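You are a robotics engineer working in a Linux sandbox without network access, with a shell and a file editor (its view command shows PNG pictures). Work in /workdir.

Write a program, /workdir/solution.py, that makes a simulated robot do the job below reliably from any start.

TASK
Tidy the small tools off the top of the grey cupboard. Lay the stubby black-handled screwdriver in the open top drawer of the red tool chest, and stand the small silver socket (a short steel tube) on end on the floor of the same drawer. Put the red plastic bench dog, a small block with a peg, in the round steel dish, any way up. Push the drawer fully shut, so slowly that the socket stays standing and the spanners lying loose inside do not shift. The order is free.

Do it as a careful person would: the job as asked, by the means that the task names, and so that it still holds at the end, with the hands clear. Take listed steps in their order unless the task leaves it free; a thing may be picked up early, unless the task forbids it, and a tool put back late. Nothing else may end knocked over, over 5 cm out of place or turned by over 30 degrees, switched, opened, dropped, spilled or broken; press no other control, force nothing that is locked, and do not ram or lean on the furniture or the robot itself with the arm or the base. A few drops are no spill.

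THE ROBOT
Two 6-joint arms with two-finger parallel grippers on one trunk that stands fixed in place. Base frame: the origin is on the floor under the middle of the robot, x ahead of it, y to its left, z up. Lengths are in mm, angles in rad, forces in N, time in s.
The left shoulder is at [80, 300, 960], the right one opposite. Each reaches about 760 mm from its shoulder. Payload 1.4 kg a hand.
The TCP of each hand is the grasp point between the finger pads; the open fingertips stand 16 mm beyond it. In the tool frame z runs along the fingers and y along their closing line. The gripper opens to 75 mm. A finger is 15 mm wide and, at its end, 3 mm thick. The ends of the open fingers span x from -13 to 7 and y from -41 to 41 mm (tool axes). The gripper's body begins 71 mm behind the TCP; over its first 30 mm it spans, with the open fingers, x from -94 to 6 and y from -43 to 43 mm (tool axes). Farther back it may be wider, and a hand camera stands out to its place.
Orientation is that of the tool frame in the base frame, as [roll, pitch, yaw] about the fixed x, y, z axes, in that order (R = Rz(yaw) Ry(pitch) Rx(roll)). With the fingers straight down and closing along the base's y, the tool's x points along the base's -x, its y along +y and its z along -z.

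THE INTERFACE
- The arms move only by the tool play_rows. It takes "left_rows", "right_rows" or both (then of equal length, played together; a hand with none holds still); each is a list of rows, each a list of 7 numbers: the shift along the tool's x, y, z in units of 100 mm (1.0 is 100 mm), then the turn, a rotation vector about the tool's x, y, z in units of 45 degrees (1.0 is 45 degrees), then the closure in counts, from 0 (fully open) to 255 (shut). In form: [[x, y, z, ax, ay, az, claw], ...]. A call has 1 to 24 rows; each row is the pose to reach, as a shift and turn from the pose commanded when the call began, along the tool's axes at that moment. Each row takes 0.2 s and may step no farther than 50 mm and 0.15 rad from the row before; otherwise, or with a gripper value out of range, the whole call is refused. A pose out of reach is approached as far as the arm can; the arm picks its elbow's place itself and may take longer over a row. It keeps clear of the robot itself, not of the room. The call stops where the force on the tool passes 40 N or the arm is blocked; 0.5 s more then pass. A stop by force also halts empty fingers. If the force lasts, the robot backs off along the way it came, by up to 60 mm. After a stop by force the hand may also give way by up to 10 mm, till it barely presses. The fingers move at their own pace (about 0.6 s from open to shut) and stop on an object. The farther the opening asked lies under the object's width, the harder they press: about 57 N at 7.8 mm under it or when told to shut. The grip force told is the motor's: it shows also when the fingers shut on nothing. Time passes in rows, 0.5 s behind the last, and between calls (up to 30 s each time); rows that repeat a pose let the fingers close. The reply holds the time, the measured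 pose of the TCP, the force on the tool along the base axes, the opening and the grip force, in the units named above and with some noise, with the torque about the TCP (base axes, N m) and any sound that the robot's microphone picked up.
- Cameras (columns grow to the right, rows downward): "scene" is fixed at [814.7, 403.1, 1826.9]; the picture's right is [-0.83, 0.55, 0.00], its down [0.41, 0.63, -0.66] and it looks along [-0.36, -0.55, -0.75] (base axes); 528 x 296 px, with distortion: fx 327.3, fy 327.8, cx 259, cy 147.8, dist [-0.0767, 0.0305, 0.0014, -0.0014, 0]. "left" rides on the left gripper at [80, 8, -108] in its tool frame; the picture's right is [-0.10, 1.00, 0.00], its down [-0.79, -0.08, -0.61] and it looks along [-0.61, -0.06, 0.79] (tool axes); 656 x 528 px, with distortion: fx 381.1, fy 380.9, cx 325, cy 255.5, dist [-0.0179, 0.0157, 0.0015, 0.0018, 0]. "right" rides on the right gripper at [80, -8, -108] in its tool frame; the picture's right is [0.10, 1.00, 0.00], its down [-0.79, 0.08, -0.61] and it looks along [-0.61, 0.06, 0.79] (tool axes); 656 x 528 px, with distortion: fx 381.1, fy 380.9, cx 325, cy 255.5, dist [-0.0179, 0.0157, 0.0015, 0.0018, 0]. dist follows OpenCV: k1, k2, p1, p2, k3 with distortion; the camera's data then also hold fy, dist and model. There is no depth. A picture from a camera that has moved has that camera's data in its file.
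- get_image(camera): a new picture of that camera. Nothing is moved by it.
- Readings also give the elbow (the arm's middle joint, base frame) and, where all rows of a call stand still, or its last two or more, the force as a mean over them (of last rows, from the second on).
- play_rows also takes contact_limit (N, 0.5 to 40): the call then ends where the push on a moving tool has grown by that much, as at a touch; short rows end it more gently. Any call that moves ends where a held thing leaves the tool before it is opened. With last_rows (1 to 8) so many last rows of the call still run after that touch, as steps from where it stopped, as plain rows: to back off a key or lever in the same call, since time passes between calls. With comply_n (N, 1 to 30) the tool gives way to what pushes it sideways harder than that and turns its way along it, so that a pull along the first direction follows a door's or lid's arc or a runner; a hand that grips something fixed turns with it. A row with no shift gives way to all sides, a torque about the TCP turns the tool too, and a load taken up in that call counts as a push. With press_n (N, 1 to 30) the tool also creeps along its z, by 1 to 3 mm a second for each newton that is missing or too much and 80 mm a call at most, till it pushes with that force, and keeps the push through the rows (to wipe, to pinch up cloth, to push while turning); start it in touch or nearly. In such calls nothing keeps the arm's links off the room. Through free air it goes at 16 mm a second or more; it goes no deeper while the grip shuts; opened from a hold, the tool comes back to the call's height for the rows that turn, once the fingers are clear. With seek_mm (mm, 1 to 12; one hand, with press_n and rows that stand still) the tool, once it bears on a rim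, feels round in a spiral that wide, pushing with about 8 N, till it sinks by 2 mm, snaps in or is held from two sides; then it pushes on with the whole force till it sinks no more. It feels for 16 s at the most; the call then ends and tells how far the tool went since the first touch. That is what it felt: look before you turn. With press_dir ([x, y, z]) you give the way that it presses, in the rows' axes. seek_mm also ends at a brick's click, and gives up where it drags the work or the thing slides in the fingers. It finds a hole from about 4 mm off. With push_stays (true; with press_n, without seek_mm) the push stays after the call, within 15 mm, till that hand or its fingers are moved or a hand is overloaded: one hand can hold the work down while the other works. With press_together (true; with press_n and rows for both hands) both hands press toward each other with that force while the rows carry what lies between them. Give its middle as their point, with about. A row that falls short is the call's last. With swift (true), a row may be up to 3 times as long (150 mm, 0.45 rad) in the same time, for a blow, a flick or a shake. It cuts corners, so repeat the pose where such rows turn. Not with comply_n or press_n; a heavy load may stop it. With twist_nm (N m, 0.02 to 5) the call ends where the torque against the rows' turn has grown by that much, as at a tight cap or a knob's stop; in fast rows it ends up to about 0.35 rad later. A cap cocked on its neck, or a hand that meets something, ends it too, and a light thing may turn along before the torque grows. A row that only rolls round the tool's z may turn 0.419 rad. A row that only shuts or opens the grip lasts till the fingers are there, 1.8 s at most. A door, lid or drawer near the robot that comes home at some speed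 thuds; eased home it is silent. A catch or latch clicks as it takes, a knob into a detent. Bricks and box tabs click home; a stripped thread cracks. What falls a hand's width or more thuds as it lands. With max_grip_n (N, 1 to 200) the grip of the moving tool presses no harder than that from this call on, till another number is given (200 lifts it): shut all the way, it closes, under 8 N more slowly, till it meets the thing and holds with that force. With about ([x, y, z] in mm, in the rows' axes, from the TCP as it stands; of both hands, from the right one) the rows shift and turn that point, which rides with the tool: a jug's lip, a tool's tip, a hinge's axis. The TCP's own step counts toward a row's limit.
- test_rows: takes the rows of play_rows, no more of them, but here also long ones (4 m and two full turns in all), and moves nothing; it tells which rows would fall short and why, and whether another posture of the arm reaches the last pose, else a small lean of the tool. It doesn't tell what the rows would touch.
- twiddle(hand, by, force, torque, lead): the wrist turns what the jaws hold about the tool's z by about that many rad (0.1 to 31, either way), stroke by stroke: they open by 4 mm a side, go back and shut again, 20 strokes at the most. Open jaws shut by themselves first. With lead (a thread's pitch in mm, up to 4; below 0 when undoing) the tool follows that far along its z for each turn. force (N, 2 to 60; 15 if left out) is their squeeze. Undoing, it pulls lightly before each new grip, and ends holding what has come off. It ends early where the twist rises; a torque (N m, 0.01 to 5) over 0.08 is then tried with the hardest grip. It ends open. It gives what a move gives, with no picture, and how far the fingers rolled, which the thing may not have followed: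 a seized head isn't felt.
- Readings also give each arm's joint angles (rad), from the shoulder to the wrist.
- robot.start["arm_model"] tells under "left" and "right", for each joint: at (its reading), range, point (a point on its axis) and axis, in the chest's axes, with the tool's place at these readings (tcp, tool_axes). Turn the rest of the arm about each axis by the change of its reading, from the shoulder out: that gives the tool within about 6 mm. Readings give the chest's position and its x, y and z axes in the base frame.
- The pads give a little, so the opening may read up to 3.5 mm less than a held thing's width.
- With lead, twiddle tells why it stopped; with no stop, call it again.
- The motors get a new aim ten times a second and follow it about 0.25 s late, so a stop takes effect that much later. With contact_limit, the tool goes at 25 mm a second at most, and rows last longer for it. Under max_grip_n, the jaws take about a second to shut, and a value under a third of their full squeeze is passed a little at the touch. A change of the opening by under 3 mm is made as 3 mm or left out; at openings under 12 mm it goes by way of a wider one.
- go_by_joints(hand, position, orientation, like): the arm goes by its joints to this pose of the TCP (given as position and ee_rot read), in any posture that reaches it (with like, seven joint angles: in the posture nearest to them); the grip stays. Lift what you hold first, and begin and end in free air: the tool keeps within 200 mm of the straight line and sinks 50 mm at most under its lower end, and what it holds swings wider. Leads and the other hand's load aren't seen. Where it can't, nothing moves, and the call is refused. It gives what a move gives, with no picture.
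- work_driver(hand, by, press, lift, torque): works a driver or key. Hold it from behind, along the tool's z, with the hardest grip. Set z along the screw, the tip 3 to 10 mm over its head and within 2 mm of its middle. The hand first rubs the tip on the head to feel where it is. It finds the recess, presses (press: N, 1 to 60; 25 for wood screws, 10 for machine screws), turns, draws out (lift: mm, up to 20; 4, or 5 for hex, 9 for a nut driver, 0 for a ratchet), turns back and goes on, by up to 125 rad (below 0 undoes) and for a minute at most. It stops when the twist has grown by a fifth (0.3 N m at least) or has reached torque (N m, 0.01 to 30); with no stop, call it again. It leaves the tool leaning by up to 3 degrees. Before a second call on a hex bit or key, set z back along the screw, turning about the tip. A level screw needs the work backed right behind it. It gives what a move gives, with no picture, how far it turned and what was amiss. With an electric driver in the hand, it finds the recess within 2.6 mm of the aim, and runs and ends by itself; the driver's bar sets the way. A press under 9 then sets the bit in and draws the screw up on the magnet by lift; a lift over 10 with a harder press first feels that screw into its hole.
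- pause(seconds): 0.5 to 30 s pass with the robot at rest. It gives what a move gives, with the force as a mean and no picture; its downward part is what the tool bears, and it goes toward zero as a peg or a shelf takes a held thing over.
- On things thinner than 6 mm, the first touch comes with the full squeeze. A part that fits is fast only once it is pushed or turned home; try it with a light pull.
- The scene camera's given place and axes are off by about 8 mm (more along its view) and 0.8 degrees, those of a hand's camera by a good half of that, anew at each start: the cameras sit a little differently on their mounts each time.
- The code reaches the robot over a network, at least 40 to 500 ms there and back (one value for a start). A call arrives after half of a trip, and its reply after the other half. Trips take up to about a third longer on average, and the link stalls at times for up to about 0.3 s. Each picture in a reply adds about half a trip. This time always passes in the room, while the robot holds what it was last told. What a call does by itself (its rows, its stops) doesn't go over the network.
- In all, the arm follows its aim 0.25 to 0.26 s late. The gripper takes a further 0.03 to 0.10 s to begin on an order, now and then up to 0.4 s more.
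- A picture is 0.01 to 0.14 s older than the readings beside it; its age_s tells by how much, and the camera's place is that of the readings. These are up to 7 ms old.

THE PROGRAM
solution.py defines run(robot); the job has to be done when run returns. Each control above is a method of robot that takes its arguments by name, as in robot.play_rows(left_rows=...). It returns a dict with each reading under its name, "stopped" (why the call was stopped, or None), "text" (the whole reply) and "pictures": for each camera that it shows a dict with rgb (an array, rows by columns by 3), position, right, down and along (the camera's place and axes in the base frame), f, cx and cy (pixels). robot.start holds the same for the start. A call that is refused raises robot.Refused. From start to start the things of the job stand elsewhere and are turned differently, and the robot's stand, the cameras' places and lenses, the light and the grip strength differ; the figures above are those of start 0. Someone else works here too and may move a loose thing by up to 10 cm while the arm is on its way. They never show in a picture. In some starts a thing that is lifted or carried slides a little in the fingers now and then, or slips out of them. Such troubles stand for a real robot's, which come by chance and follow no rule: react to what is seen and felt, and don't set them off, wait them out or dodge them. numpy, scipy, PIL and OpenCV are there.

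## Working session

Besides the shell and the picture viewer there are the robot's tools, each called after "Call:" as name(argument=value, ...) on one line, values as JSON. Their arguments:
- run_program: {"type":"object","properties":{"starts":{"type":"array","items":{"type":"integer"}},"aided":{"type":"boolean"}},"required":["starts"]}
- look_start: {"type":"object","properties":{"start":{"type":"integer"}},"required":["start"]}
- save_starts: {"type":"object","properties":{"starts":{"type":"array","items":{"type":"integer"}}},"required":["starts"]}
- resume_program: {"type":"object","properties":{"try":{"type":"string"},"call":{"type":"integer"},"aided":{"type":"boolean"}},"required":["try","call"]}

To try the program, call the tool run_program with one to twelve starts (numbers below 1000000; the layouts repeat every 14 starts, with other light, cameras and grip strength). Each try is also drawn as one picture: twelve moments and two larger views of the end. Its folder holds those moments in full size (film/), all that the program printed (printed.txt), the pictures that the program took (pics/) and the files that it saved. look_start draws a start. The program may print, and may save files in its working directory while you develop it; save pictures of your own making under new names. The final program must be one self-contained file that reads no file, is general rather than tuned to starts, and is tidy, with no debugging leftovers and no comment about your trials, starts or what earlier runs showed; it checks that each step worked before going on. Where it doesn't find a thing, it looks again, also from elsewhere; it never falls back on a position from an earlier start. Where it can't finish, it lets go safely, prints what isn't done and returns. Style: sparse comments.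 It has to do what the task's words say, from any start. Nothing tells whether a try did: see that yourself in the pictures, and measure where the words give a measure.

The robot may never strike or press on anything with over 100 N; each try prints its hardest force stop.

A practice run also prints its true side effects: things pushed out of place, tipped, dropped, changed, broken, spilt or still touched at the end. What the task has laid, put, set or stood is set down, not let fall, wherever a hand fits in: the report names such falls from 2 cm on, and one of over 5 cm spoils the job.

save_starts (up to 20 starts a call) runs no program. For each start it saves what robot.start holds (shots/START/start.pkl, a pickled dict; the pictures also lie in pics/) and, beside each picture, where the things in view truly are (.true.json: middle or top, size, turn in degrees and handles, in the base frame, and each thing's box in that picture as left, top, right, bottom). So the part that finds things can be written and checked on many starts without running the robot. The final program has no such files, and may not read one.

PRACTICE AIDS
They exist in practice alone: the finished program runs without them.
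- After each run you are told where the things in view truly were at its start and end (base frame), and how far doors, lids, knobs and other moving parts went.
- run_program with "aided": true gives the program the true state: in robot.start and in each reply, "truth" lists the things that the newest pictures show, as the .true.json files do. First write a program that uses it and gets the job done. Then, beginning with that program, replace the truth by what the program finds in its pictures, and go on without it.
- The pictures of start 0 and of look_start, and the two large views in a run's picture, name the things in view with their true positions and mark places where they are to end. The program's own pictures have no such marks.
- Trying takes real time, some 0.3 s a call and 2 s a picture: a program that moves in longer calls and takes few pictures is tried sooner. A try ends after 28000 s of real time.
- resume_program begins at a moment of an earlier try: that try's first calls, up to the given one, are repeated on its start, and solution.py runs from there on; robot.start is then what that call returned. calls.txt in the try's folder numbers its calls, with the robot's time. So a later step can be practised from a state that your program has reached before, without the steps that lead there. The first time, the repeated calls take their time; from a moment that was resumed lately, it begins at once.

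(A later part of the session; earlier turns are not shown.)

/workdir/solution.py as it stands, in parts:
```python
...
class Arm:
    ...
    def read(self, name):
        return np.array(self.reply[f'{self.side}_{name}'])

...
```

```bash
cd /workdir && md5sum solution.py dev/final_031.py && ls runs | tail -30 && for d in runs/031_start1*; do echo "$d: $(wc -l < $d/calls.txt) calls, go_by_joints: $(grep -c go_by_joints $d/calls.txt)"; cat $d/printed.txt | head -5; done
```

```text
f6bda3d3d651135fab84cef03b477433  solution.py
f6bda3d3d651135fab84cef03b477433  dev/final_031.py
030_start115
030_start118
030_start121
030_start122
030_start128
031_start130
031_start131
031_start132
031_start133
031_start134
031_start135
031_start136
031_start137
031_start138
031_start139
031_start140
031_start141
032_start137
033_start137
034_start130
035_start131
036_start132
037_start133
038_start134
039_start135
040_start136
041_start138
042_start139
043_start140
044_start141
runs/031_start130: 163 calls, go_by_joints: 1
runs/031_start131: 195 calls, go_by_joints: 1
runs/031_start132: 162 calls, go_by_joints: 1
runs/031_start133: 157 calls, go_by_joints: 1
runs/031_start134: 187 calls, go_by_joints: 1
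runs/031_start135: 191 calls, go_by_joints: 2
runs/031_start136: 165 calls, go_by_joints: 1
runs/031_start137: 158 calls, go_by_joints: 2
runs/031_start138: 159 calls, go_by_joints: 1
runs/031_start139: 154 calls, go_by_joints: 1
runs/031_start140: 148 calls, go_by_joints: 1
runs/031_start141: 157 calls, go_by_joints: 1
```

```bash
cd /workdir && wc -l solution.py && python3 -c "import ast;ast.parse(open('solution.py').read());print('parses')" && grep -n "open(\|truth\|imwrite\|pickle\|np.load\|np.save" solution.py; grep -n "print(" solution.py; grep -n "#" solution.py | head -60; ls runs/031_start131; head -40 runs/031_start131/calls.txt
```

```text
1316 solution.py
parses
1309:        print('Nothing is done:', reason)
1316:        print('Not done:', reason)
16:# Furniture
21:HANDLE_X, HANDLE_Z, INSIDE_X = 456., 913., 508.  # of the shut drawer
23:# Edge: its axis, a point on it, its extent, channel (0 grey, 1 red), brighter side, on the drawer
48:# Hand, in tool axes; a finger's y counts outward from its pad
98:        self.low[2] = .46  # the elbow is straight at .24
296:        # Other edges still tell the turn, since most run along an axis of the room.
382:# A rest is a tilt from the thing's own axes and the yaw after which it looks the same again.
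397:DISH.points = lathe(np.linspace((-7, 61.5), (20, 73), 7), 90)  # only its wall is in the way
613:            [(x - 200, y - 400, 0), (x + 140, y + 400, 890)],  # the robot's trunk and shoulder
617:            [(HANDLE_X - back, DRAWER_Y[0], 0), (CHEST_X, DRAWER_Y[1] + 16, FLOOR_Z)],  # the drawer
620:            [(545, left, 0), (1000, 400, 1050)],  # tall things beside and behind the dish
638:    STIFFNESS = 1000 * np.array([80, 80, 80, 10, 10, 10])  # N mm / rad
783:# Hand poses about the shoulder: azimuth, radius, height, lean, roll
820:    # Looking
954:    # Planning
1016:                # Lying along the drawer's way, the screwdriver cannot roll as it moves.
1064:    # Handling
1074:        if self.surety(now) > margin - .15 * (thing.kind is SOCKET):  # steel can be as grey as the top
1217:    # The drawer
1311:    for _ in range(2):  # one thing may have been in the way of another
calls.txt
film
film.png
pics
printed.txt
solution.py
1 1.2 s play_rows
2 5.0 s play_rows
3 5.8 s go_by_joints
4 6.0 s get_image
5 8.1 s play_rows
6 8.2 s get_image
7 10.4 s play_rows
8 10.6 s get_image
9 15.0 s play_rows
10 15.2 s get_image
11 17.7 s play_rows
12 17.9 s get_image
13 23.3 s play_rows
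14 23.5 s get_image
15 25.8 s play_rows
16 26.0 s get_image
17 45.3 s play_rows
18 48.6 s play_rows
19 48.8 s get_image
20 62.2 s play_rows
21 62.4 s get_image
22 66.1 s play_rows
23 66.3 s get_image
24 68.7 s play_rows
25 68.8 s get_image
26 72.0 s play_rows
27 72.2 s get_image
28 89.5 s play_rows
29 89.7 s get_image
30 91.6 s play_rows
31 92.7 s play_rows
32 92.9 s get_image
33 94.6 s play_rows
34 94.8 s get_image
35 96.6 s play_rows
36 96.8 s get_image
37 98.3 s play_rows
38 98.5 s get_image
39 100.4 s play_rows
40 102.5 s play_rows
```

```bash
cd /workdir && sed -n 1060,1316p solution.py
```

```text
            if np.linalg.norm(outward) > FAR and room.clearance(both, p[k] + way, R[k]).min() > -3:
                return p[k] + way, R[k]
        raise Failed(f'the {thing.kind.name} is out of reach')

    # Handling

    def go_over(self, p, R, height):
        goal = self.arm.rise(self.cal.joints(p, R)[0], p[2] + height)[-1]
        return self.arm.travel(goal, self.hand(), self.room())

    def sight(self, thing, refit=True, margin=0.):
        """The thing as a new picture shows it, if it is still about there."""
        view = self.look(refit)
        now = track(view, thing)
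        if self.surety(now) > margin - .15 * (thing.kind is SOCKET):  # steel can be as grey as the top
            return now

    def close_in(self, grasp):
        """Brings the fingers round the thing by sight; returns the grasp once they are there."""
        arm, thing = self.arm, grasp.thing
        allowed = np.array([3.5, 2 if thing.kind is SOCKET else 3.5, 3.5])
        for step, back in enumerate((36, 20, 8, 0, 0, 0, 12, 0, 0)):
            if not arm.shift_to(grasp.p - back * grasp.R[:, 2], grasp.R, 50):
                return None
            grasp = grasp.following(self.sight(thing, refit=False) or grasp.thing)
            miss = (grasp.p - arm.pose()[0]) @ grasp.R + [0, 0, 1]
            if not back and (np.abs(miss) < allowed * (1 + step // 4 * .35)).all():
                return grasp

    def drag(self, thing):
        """Draws a thing that is too far off to be gripped nearer, under a light press of the fingertips."""
        arm, (way, R) = self.arm, self.plan_drag(thing)
        arm.grip(0)
        self.go_over(way[0], R, 40)
        arm.shift_to(way[0] + 25 * UP, R, lever=100.)
        now = self.sight(thing, margin=.05)
        if now:
            path = self.cal.joints(way + now.p - thing.p, np.tile(R, (len(way), 1, 1)), start=arm.q, lever=100.)[0]
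            path += (arm.aim - arm.q).clip(-.06, .06)
            pressing = path + 2 * arm.give(path, -UP)[0]
            if arm.follow(pressing[:1], 40):
                arm.follow(pressing, 30)
        arm.follow(arm.rise(arm.q, way[0, 2] + 80), 60)
        arm.grip(75)

    def pick(self, grasp):
        """Grips and lifts a thing; tells whether it is held."""
        arm, thing = self.arm, grasp.thing
        arm.travel(self.cal.joints(grasp.p - HOVER * grasp.R[:, 2], grasp.R)[0], self.hand(), self.room())
        now = self.sight(thing, margin=.05)
        if not now:
            return False
        arm.grip(grasp.gap)
        grasp = self.close_in(grasp.following(now))
        if grasp:
            p, R = arm.pose()
            arm.grip(0)
            self.held = Grasp(grasp.thing, p, R, grasp.width, grasp.gap, 0)
            if self.holding():
                del self.known[thing.kind]
                arm.follow(arm.rise(arm.aim, p[2] + 36), 60)
                if self.holding():
                    return True
        self.let_go()
        return False

    def holding(self):
        width = self.held.width
        return .6 * width - 2.5 < self.arm.opening < width + 20

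    def let_go(self):
        arm = self.arm
        arm.grip(arm.opening + 16)
        self.held = None
        p, R = arm.pose()
        arm.shift_to(p - 22 * R[:, 2], R, 40, lever=100.)
        arm.follow(arm.rise(arm.aim, p[2] + 70), 80)
        arm.grip(75)

    def carry(self, p, R):
        for _ in range(2):
            if self.go_over(p, R, 35) or not self.holding():
                break
        return self.holding()

    def set_down(self, p, R):
        """Lowers the held thing until the hand stops sinking, and lets go; tells whether it was still held."""
        arm = self.arm
        arm.shift_to(p + 18 * UP, R)
        arm.shift_to(p + 8 * UP, R, 40)
        stalled, aims = 0, []
        while self.holding() and stalled < 4 and arm.pose()[0][2] > p[2] - 16 and len(aims) < 20:
            now, turned = arm.pose()
            aims.append(arm.aim)
            if not arm.shift_to(now - 3 * UP, turned, 20):
                break
            sunk = now[2] - arm.pose()[0][2]
            stalled = stalled + 3 - sunk if sunk < 1.5 else 0
        if stalled >= 4:
            arm.follow([aims[-2]], 20)
        held = self.holding()
        self.let_go()
        return held

    def place(self, final):
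        """Carries the held thing off and sets it down; returns it, or None if it was lost on the way."""
        grasp, sure = self.held, False
        for _ in range(4):
            _, p, R, thing = self.destination(grasp, final)
            if not thing and final:
                final = False
                continue
            if not thing:
                p, R, thing = grasp.p, grasp.R, grasp.thing
            if not self.carry(p, R):
                self.let_go()
                return None
            if final and thing.kind is DOG and not sure:
                dish = self.known[DISH]
                now = self.sight(dish)
                if not now or np.linalg.norm((now.p - dish.p)[:2]) > 13:
                    sure = np.linalg.norm((self.hunt(DISH).p - dish.p)[:2]) < 15
                    continue
                p = p + (now.p - dish.p) * [1, 1, 0]
            else:
                self.look()
            return thing if self.set_down(p, R) else None
        raise Failed('the dish does not stay in its place')

    def is_done(self, thing):
        if thing.kind is DOG:
            return thing.ground == TOP_Z + DISH_FLOOR and np.linalg.norm((thing.p - self.known[DISH].p)[:2]) < 58
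        return thing.ground == FLOOR_Z and thing.rest == 0

    def tidy(self, kind):
        """Brings a thing to its place, until it has been both set down and seen there."""
        if kind is DOG and DISH not in self.known:
            self.hunt(DISH)
        near, regrips = None, 0
        for _ in range(8):
            thing = self.hunt(kind, near)
            if kind in self.laid and self.is_done(thing):
                return
            near, grasp = thing.p, self.plan(thing)
            if not grasp:
                self.drag(thing)
            elif self.pick(grasp):
                self.laid.discard(kind)
                askew = self.arm.opening > self.held.width + 2 and regrips < 2
                regrips += askew
                thing = self.place(final=not askew)
                if thing:
                    self.known[kind] = thing
                    self.laid.add(kind)
                near = thing.p if thing else np.r_[self.arm.pose()[0][:2], TOP_Z]
        raise Failed(f'the {kind.name} did not get to its place')

    # The drawer

    def pushing_pose(self, leans, backs):
        """The stiffest pose with the fingertips at the shut drawer's handle that is also in reach so far back."""
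        arm, room = self.arm, self.room()
        azimuth, lean, y = grid(range(-40, 21, 10), leans, range(-490, -720, -20)).T
        R = tool_turn(azimuth, lean, 90)
        p = [HANDLE_X, 0, HANDLE_Z] + np.outer(y, Y_AXIS) - R @ TIP
        room.boxes, room.loose, cost = room.boxes[:6], [], 0
        for back in backs:
            q, good = self.cal.joints(p - back * X_AXIS, R)
            good &= room.clearance(self.hand(), p - back * X_AXIS, R) > 8
            cost += np.where(good, arm.give(q, X_AXIS)[1], np.inf)
            cost += 30 * (.3 - np.minimum(q - arm.kin.low, arm.kin.high - q).min(1)).clip(0)
        k = cost.argmin()
        if not np.isfinite(cost[k]):
            raise Failed('the drawer is out of reach')
        return p[k], R[k]

    def face_handle(self, home, R):
        start = home - (self.cal.travel + 18) * X_AXIS
        self.go_over(start, R, 25)
        self.arm.shift_to(start, R)
        self.arm.settle(start, R, 2.5)

    def push(self, home, R, until):
        """Pushes in slow steps, allowing for the arm's give, till so much is left or the drawer stands still."""
        arm, cal = self.arm, self.cal
        force, most, left, clicked = 0., 32., home[0] - arm.pose()[0][0], False
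        for _ in range(70):
            step = np.clip(left - max(until - 3, 28), 3, 30)
            q = cal.joints(home - (left - step) * X_AXIS, R, start=arm.q)[0]
            bend, give = arm.give(q, X_AXIS)
            if not arm.follow([q + force * bend], 6 + step):
                break
            before, left = left, home[0] - arm.pose()[0][0]
            force += (step - before + left) / give
            if not clicked and 'click' in str(arm.reply.get('heard')):
                clicked, most = True, 12.
            if left < until or force > most or arm.read('force')[0] < -32:
                break
        arm.follow([arm.q], 30)
        cal.x[14] = cal.prior[14] = 0. if clicked and left < 15 else max(left, 0.)

    def leave_handle(self, R):
        arm = self.arm
        arm.follow([self.cal.joints(arm.pose()[0] - 40 * X_AXIS, R, start=arm.q)[0]], 60)
        arm.grip(75)

    def shut_drawer(self):
        """Pushes with the fingertips, but holds the handle for the last part, lest the catch snatch the drawer."""
        arm, cal = self.arm, self.cal
        for _ in range(3):
            if cal.travel > 90:
                arm.grip(0)
                home, R = self.pushing_pose(range(50, 81, 10), (60, cal.travel + 20))
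                self.face_handle(home, R)
                self.push(home, R, 65)
                self.leave_handle(R)
            if cal.travel <= 90:
                home, R = self.pushing_pose((80, 85), (-16, -16, cal.travel + 30))
                self.face_handle(home, R)
                home = home + 16 * R[:, 2] + 2 * UP
                arm.shift_to(home - cal.travel * X_AXIS, R, 40)
                arm.settle(home - cal.travel * X_AXIS, R, 2.5)
                arm.grip(0)
                self.push(home, R, -20)
                arm.grip(60)
                self.leave_handle(R)
            if cal.travel < 3:
                arm.follow(arm.rise(arm.aim, 1020))
                return
        raise Failed('the drawer is not fully shut')

    def attempt(self, step, *arguments):
        """Runs a step. If it fails, what is held is put back, and the reason is returned."""
        try:
            step(*arguments)
        except Exception as reason:
            with contextlib.suppress(self.arm.robot.Refused):
                held = self.held
                if held and self.carry(held.p, held.R) and self.set_down(held.p, held.R):
                    self.known[held.thing.kind] = held.thing
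                elif self.held:
                    self.let_go()
            return reason


def run(robot):
    job = Job(robot)
    reason = job.attempt(job.survey)
    if reason:
        print('Nothing is done:', reason)
        return
    for _ in range(2):  # one thing may have been in the way of another
        reasons = [job.attempt(job.tidy, kind) for kind in (SCREWDRIVER, SOCKET, DOG)]
        if not any(reasons):
            break
    for reason in filter(None, reasons + [job.attempt(job.shut_drawer)]):
        print('Not done:', reason)
```

View /workdir/runs/031_start131/film.png

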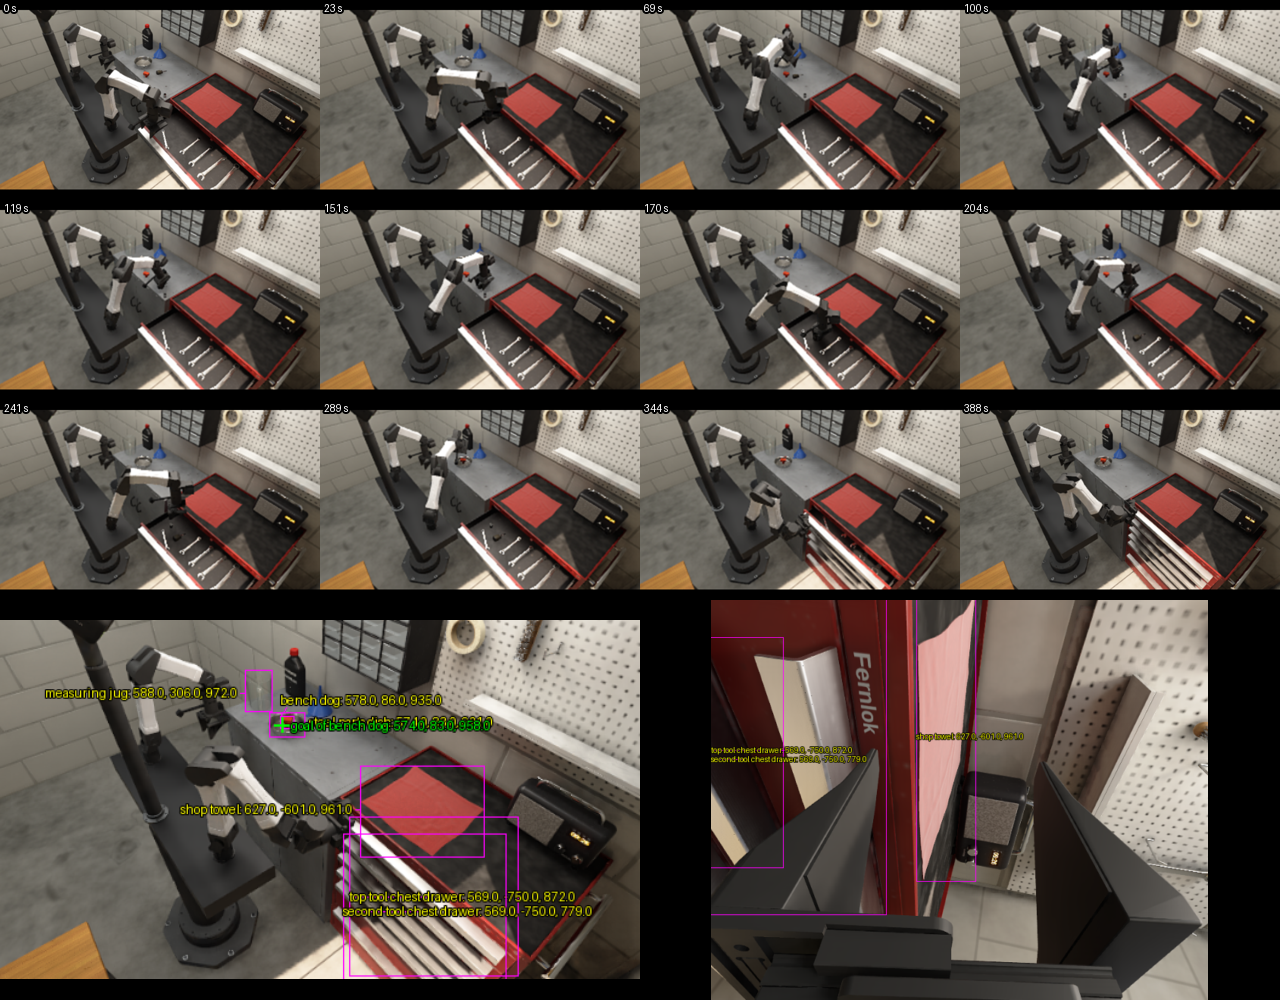

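View /workdir/runs/031_start134/film.png

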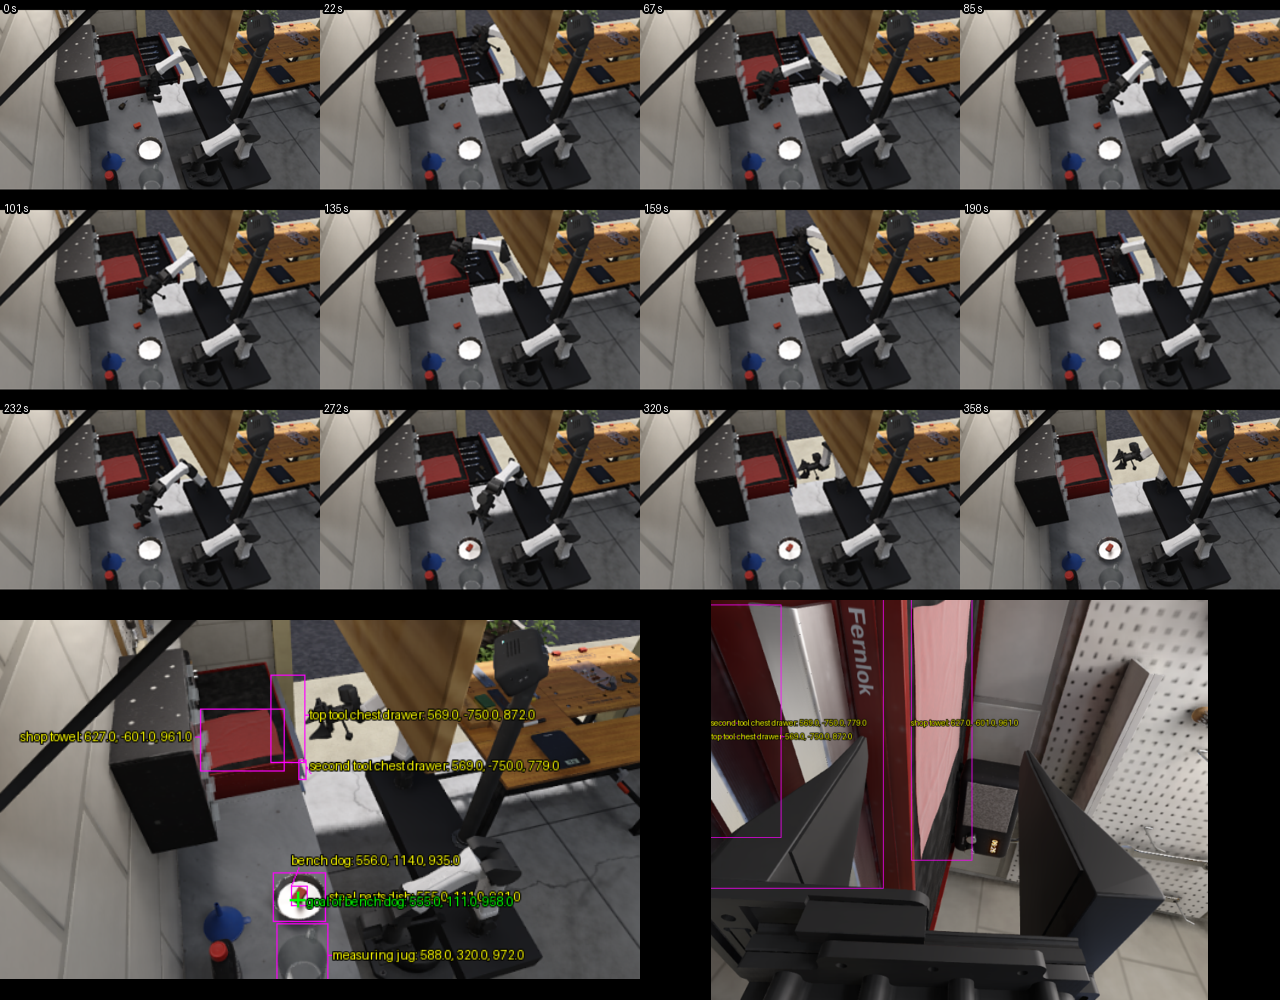

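View /workdir/runs/031_start135/film.png

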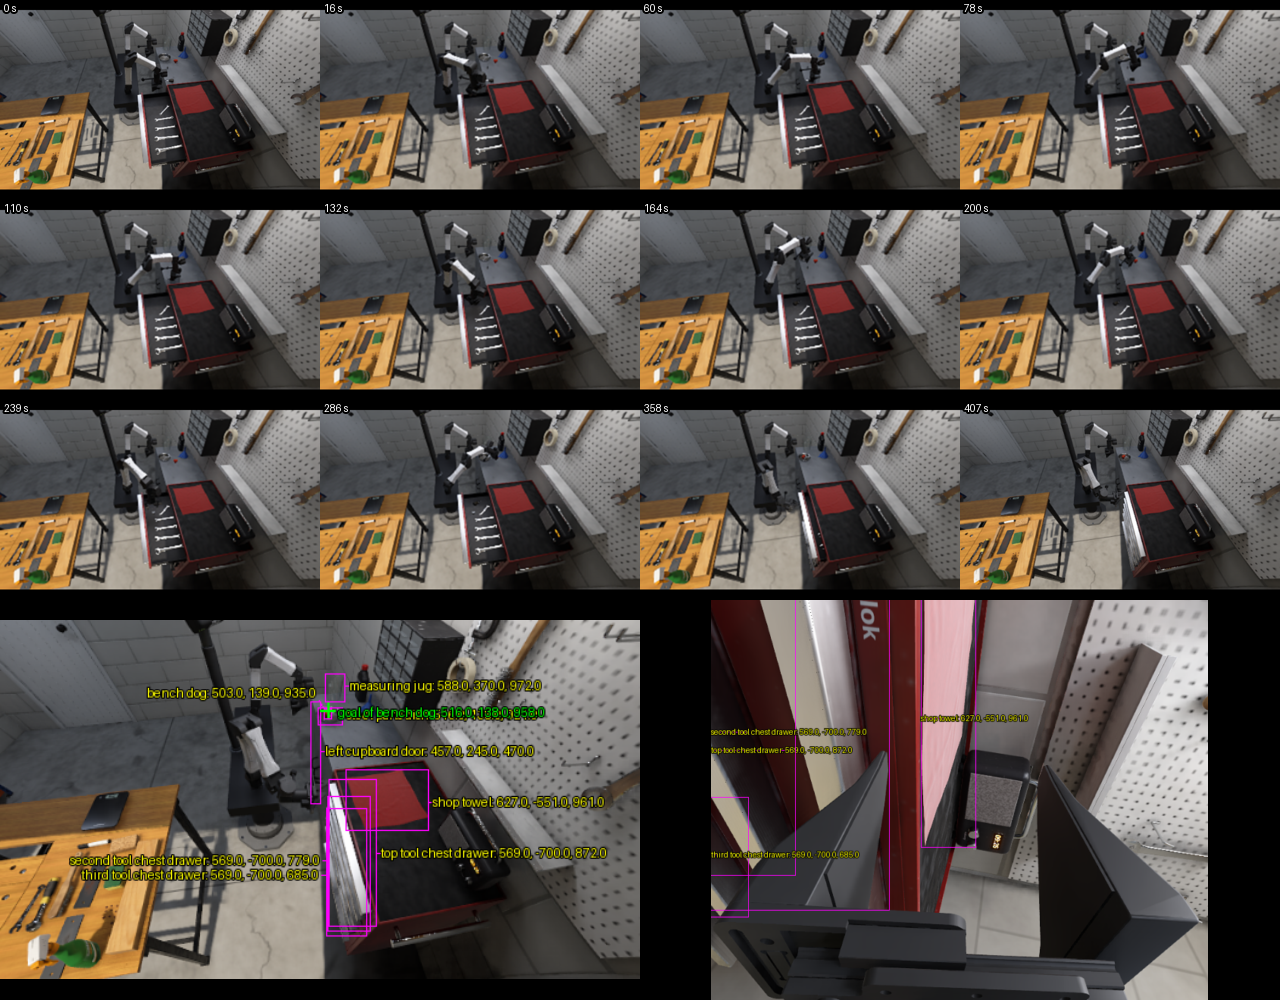

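```bash
cd /workdir && for d in runs/031_start1*; do echo "$d: pics $(ls $d/pics/*.png 2>/dev/null | wc -l)"; done; ls runs/031_start131/pics | head -20; cat runs/031_start131/pics/$(ls runs/031_start131/pics | grep json | sed -n 5p); awk '{print $4}' runs/031_start131/calls.txt | sort | uniq -c; tail -5 runs/031_start131/calls.txt
```

```text
runs/031_start130: pics 39
runs/031_start131: pics 45
runs/031_start132: pics 39
runs/031_start133: pics 34
runs/031_start134: pics 41
runs/031_start135: pics 48
runs/031_start136: pics 39
runs/031_start137: pics 37
runs/031_start138: pics 36
runs/031_start139: pics 34
runs/031_start140: pics 34
runs/031_start141: pics 35
000_left.json
000_left.png
000_right.json
000_right.png
000_scene.json
000_scene.png
005_right.json
005_right.png
007_right.json
007_right.png
009_right.json
009_right.png
012_right.json
012_right.png
014_right.json
014_right.png
017_right.json
017_right.png
019_right.json
019_right.png
{"position": [287.2, -287.9, 1169.0], "right": [-0.1725, 0.9841, -0.0403], "down": [0.4738, 0.1188, 0.8725], "along": [0.8636, 0.1315, -0.4868], "f": 381.1, "cx": 325.0, "cy": 255.5, "fy": 380.9, "dist": [-0.0179, 0.0157, 0.0015, 0.0018, 0], "model": "radial", "age_s": 0.093}     42 get_image
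      1 go_by_joints
    152 play_rows
191 379.7 s play_rows
192 381.4 s play_rows
193 383.5 s play_rows
194 385.6 s play_rows
195 387.9 s play_rows
```

```bash
cd /workdir && mkdir -p /tmp/sheets && cat > /tmp/sheet.py <<'EOF'
import sys, glob, json, cv2, numpy as np, os
for s in sys.argv[1:]:
    fs = sorted(glob.glob(f'runs/031_start{s}/pics/*_right.png'))[8:]
    tiles = []
    for f in fs:
        im = cv2.resize(cv2.imread(f), (246, 198), interpolation=cv2.INTER_AREA)
        cv2.putText(im, os.path.basename(f)[:3], (3, 16), 0, .55, (0, 255, 255), 2)
        tiles.append(im)
    while len(tiles) % 7: tiles.append(np.zeros_like(tiles[0]))
    cv2.imwrite(f'/tmp/sheets/{s}.png', np.vstack([np.hstack(tiles[i:i+7]) for i in range(0, len(tiles), 7)]))
EOF
python3 /tmp/sheet.py 130 131 132 133 134 135 136 137 138 139 140 141; ls /tmp/sheets; grep -n go_by_joints runs/031_start135/calls.txt runs/031_start137/calls.txt; grep -n -B8 -A6 go_by_joints solution.py
```

```text
130.png
131.png
132.png
133.png
134.png
135.png
136.png
137.png
138.png
139.png
140.png
141.png
runs/031_start135/calls.txt:3:3 5.7 s go_by_joints
runs/031_start135/calls.txt:38:38 82.2 s go_by_joints
runs/031_start137/calls.txt:3:3 5.3 s go_by_joints
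runs/031_start137/calls.txt:77:77 174.9 s go_by_joints
691-        return True
692-
693-    def reset_aim(self):
694-        """After a stop the commanded pose is not known; in free air this sets it anew."""
695-        if not self.aim_known:
696-            p, R = self.kin.forward(self.aim)[:2]
697-            angles = Rotation.from_matrix(R).as_euler('xyz')
698-            with contextlib.suppress(self.robot.Refused):
699:                self.reply = self.robot.go_by_joints(hand=self.side, position=p.tolist(), orientation=angles.tolist(),
700-                                                     like=self.read('joint angles').tolist())
701-                self.aim_known = not self.reply['stopped']
702-
703-    def grip(self, opening):
704-        self.claw = round(255 * (1 - np.clip(opening / 75, 0, 1)))
705-        self.play(np.tile(self.aim, (4, 1)))
```

View /tmp/sheets/131.png

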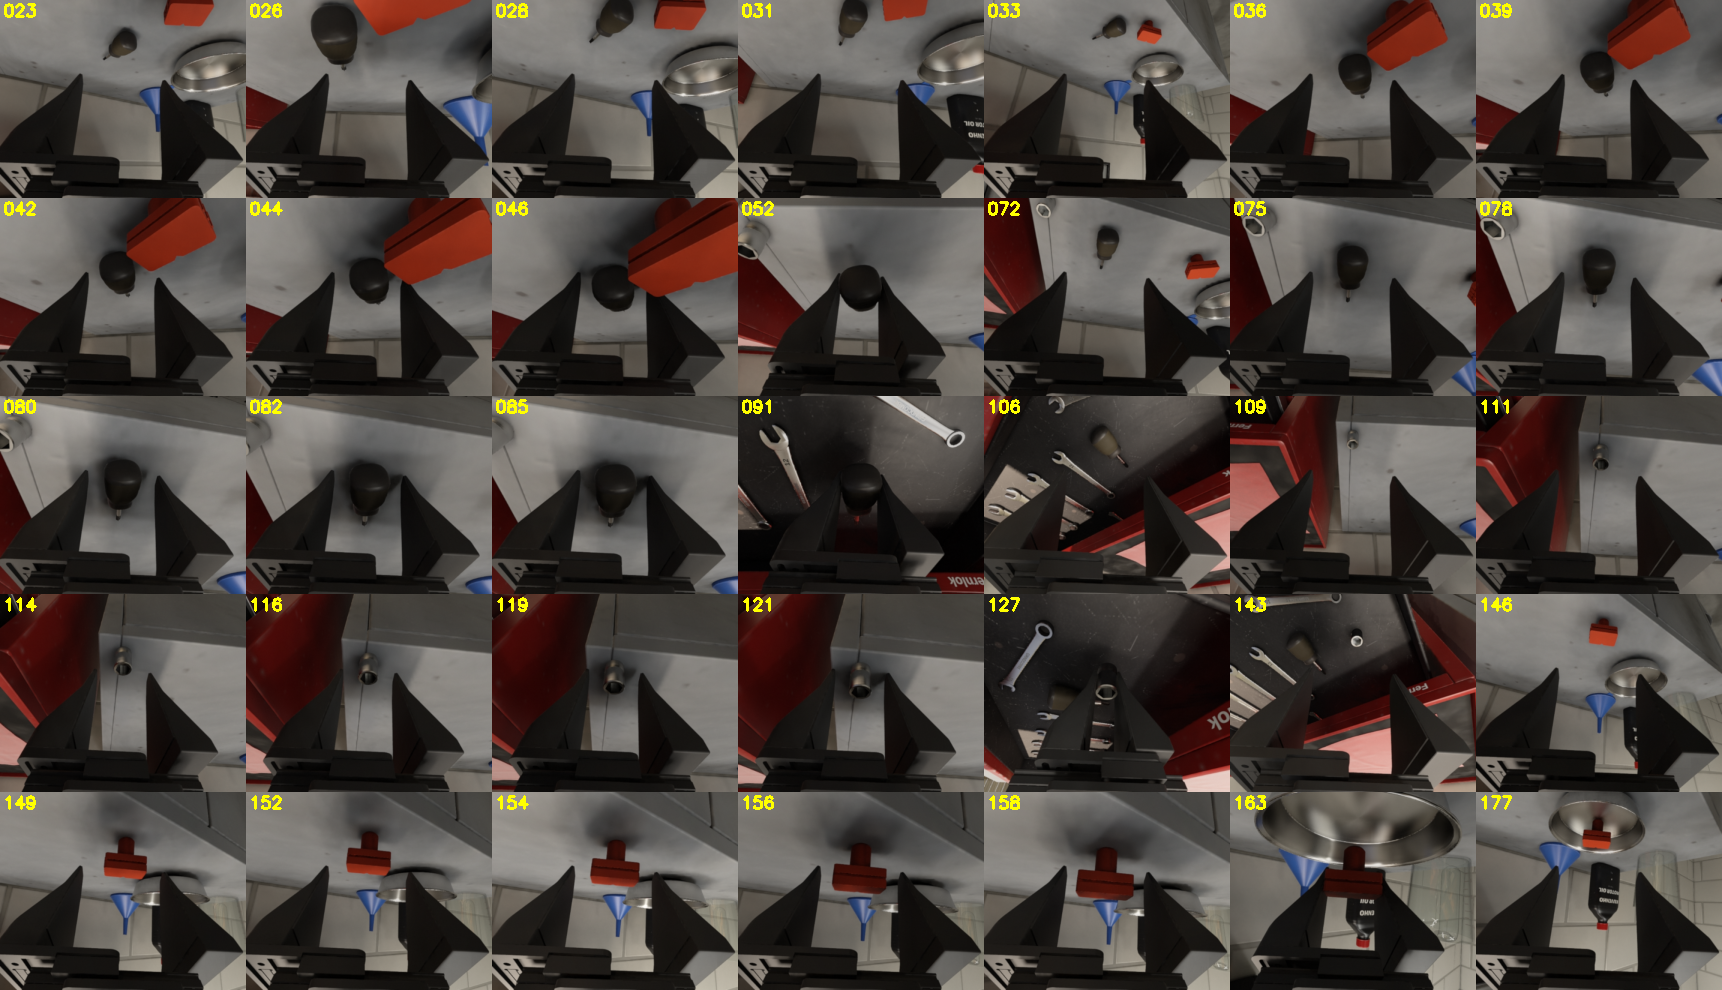

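View /tmp/sheets/134.png

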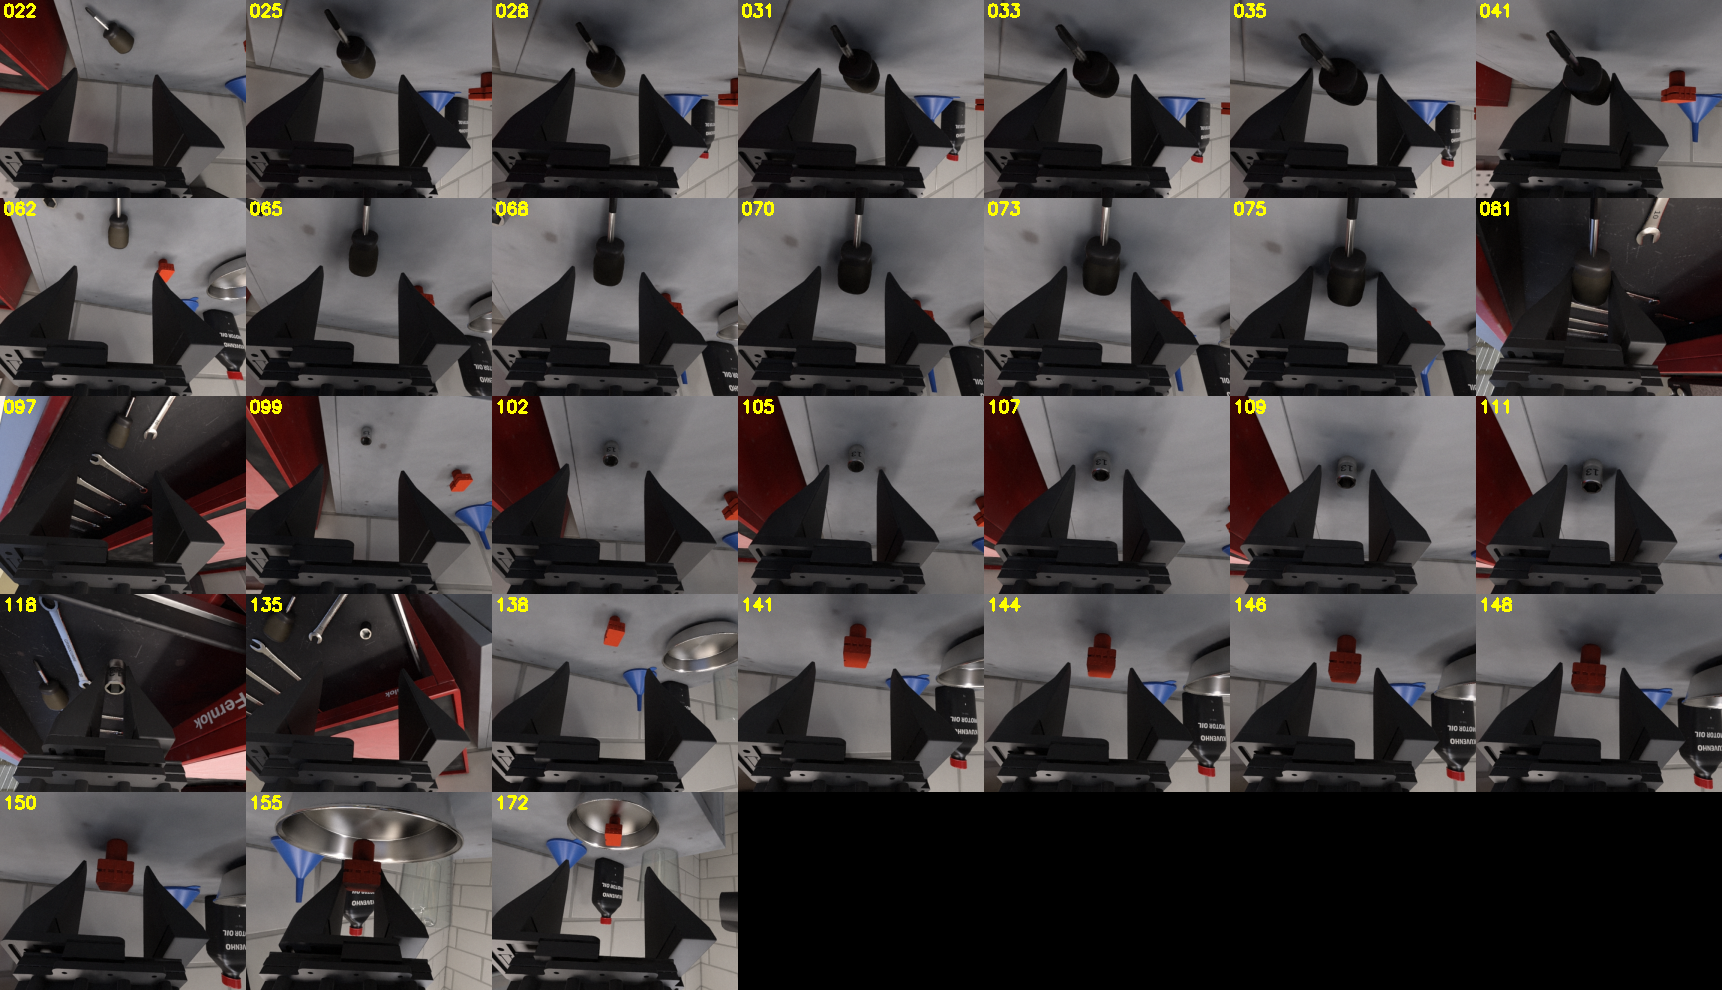

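View /tmp/sheets/135.png

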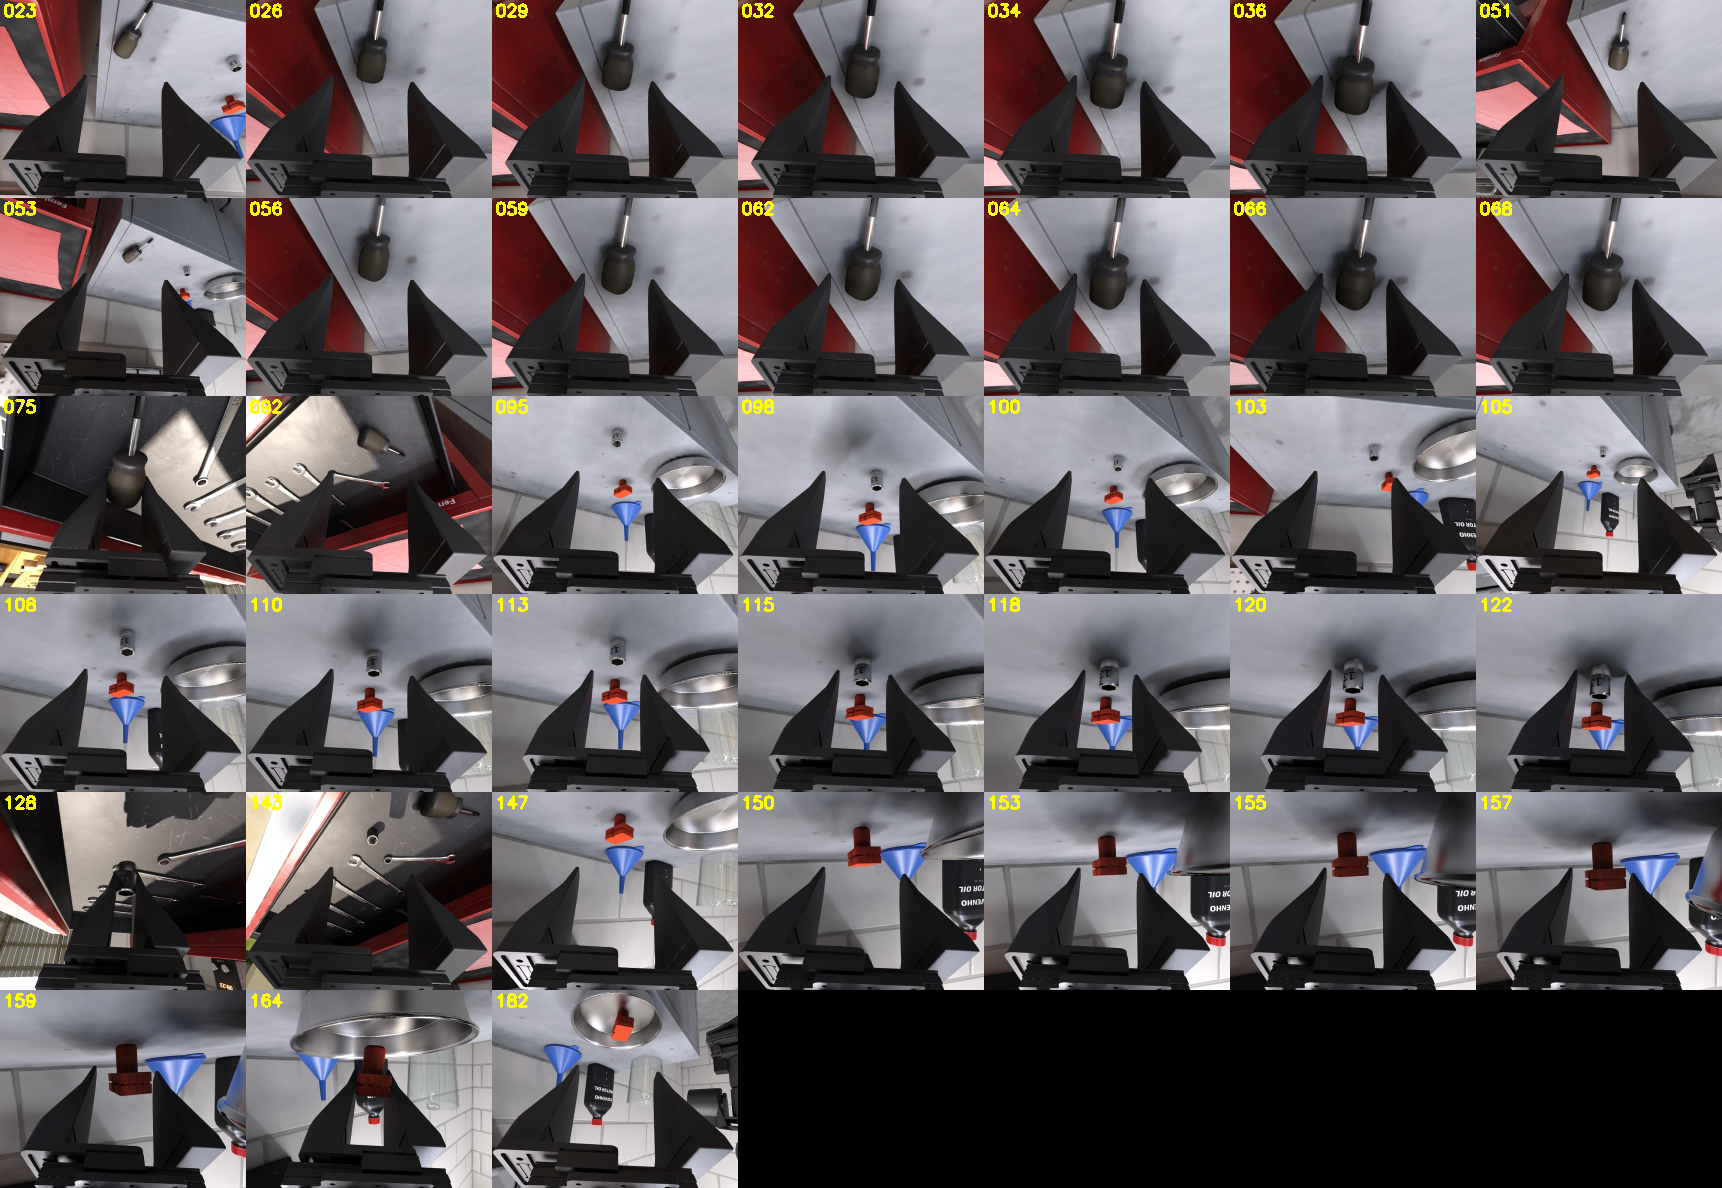

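```bash
cd /workdir && sed -n 28,46p runs/031_start135/calls.txt; sed -n 655,706p solution.py; ls runs/031_start135/film; python3 - <<'EOF'
import cv2, numpy as np, glob
def pair(a, b, out):
    A, B = cv2.imread(f'/tmp/sheets/{a}.png'), cv2.imread(f'/tmp/sheets/{b}.png')
    cv2.imwrite(out, np.vstack([A, np.full((12, A.shape[1], 3), 255, np.uint8), B]))
pair(130, 132, '/tmp/sheets/a.png'); pair(133, 136, '/tmp/sheets/b.png'); pair(137, 138, '/tmp/sheets/c.png'); pair(139, 140, '/tmp/sheets/d.png')
EOF
```

```text
28 63.6 s play_rows
29 64.0 s get_image
30 66.2 s play_rows
31 68.4 s play_rows
32 72.1 s play_rows
33 73.9 s play_rows
34 75.9 s play_rows
35 77.9 s play_rows
36 79.8 s play_rows
37 81.3 s play_rows
38 82.2 s go_by_joints
39 84.7 s play_rows
40 84.9 s get_image
41 89.2 s play_rows
42 89.5 s get_image
43 103.9 s play_rows
44 104.2 s get_image
45 106.3 s play_rows
46 107.7 s play_rows
        return float(self.read('opening'))

    def pose(self):
        return self.cal.pose(self.q)[:2]

    def picture(self):
        picture = self.robot.get_image(camera=self.side)['pictures'][self.side]
        tool = Rotation.from_euler('xyz', self.read('ee_rot')).as_matrix()
        return View(picture, self.q, self.opening, self.read('position'), tool)

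    def play(self, postures):
        """One call; tells whether it ran to its end."""
        (p0, R0), (p, R) = self.kin.forward(self.aim)[:2], self.kin.forward(postures)[:2]
        turns = Rotation.from_matrix(R0.T @ R).as_rotvec() / (np.pi / 4)
        rows = np.c_[(p - p0) @ R0 / 100, turns, np.full(len(p), self.claw)]
        self.reply = self.robot.play_rows(**{self.side + '_rows': rows.tolist()})
        ended = not self.reply['stopped'] and 'out of reach' not in self.reply['text']
        self.aim, self.aim_known = (postures[-1], self.aim_known) if ended else (self.q, False)
        return ended

    def follow(self, postures, speed=160.):
        """Moves along a path in joint space, easing in and out, at this peak speed (mm/s)."""
        low, high = self.kin.low - [.02, .02, .08, .02, .02, .02], self.kin.high + .02
        path = along(np.vstack([self.aim, postures]).clip(low, high), .005)
        path[0] = self.aim
        p, R = self.kin.forward(path)[:2]
        turns = Rotation.from_matrix(np.swapaxes(R[:-1], 1, 2) @ R[1:]).magnitude()
        rows = np.maximum(np.linalg.norm(np.diff(p, axis=0), axis=1) / (.2 * speed), turns / .12)
        rows = np.r_[0, np.cumsum(np.maximum(rows, np.abs(np.diff(path, axis=0)).max(1) / .12) + 1e-9)]
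        calls = int(rows[-1] / 14) + 1
        count = int(rows[-1] / calls * np.pi / 2) + 1
        eased = np.r_[.5 - .5 * np.cos(np.linspace(0, np.pi, count + 1)[1:]), 1]
        for call in range(calls):
            at = (call + eased) / calls * rows[-1]
            if not self.play(np.stack([np.interp(at, rows, joint) for joint in path.T], 1)):
                return False
        return True

    def reset_aim(self):
        """After a stop the commanded pose is not known; in free air this sets it anew."""
        if not self.aim_known:
            p, R = self.kin.forward(self.aim)[:2]
            angles = Rotation.from_matrix(R).as_euler('xyz')
            with contextlib.suppress(self.robot.Refused):
                self.reply = self.robot.go_by_joints(hand=self.side, position=p.tolist(), orientation=angles.tolist(),
                                                     like=self.read('joint angles').tolist())
                self.aim_known = not self.reply['stopped']

    def grip(self, opening):
        self.claw = round(255 * (1 - np.clip(opening / 75, 0, 1)))
        self.play(np.tile(self.aim, (4, 1)))

00_0s.png
01_16s.png
02_60s.png
03_78s.png
04_110s.png
05_132s.png
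06_164s.png
07_200s.png
08_239s.png
09_286s.png
10_358s.png
11_407s.png
```

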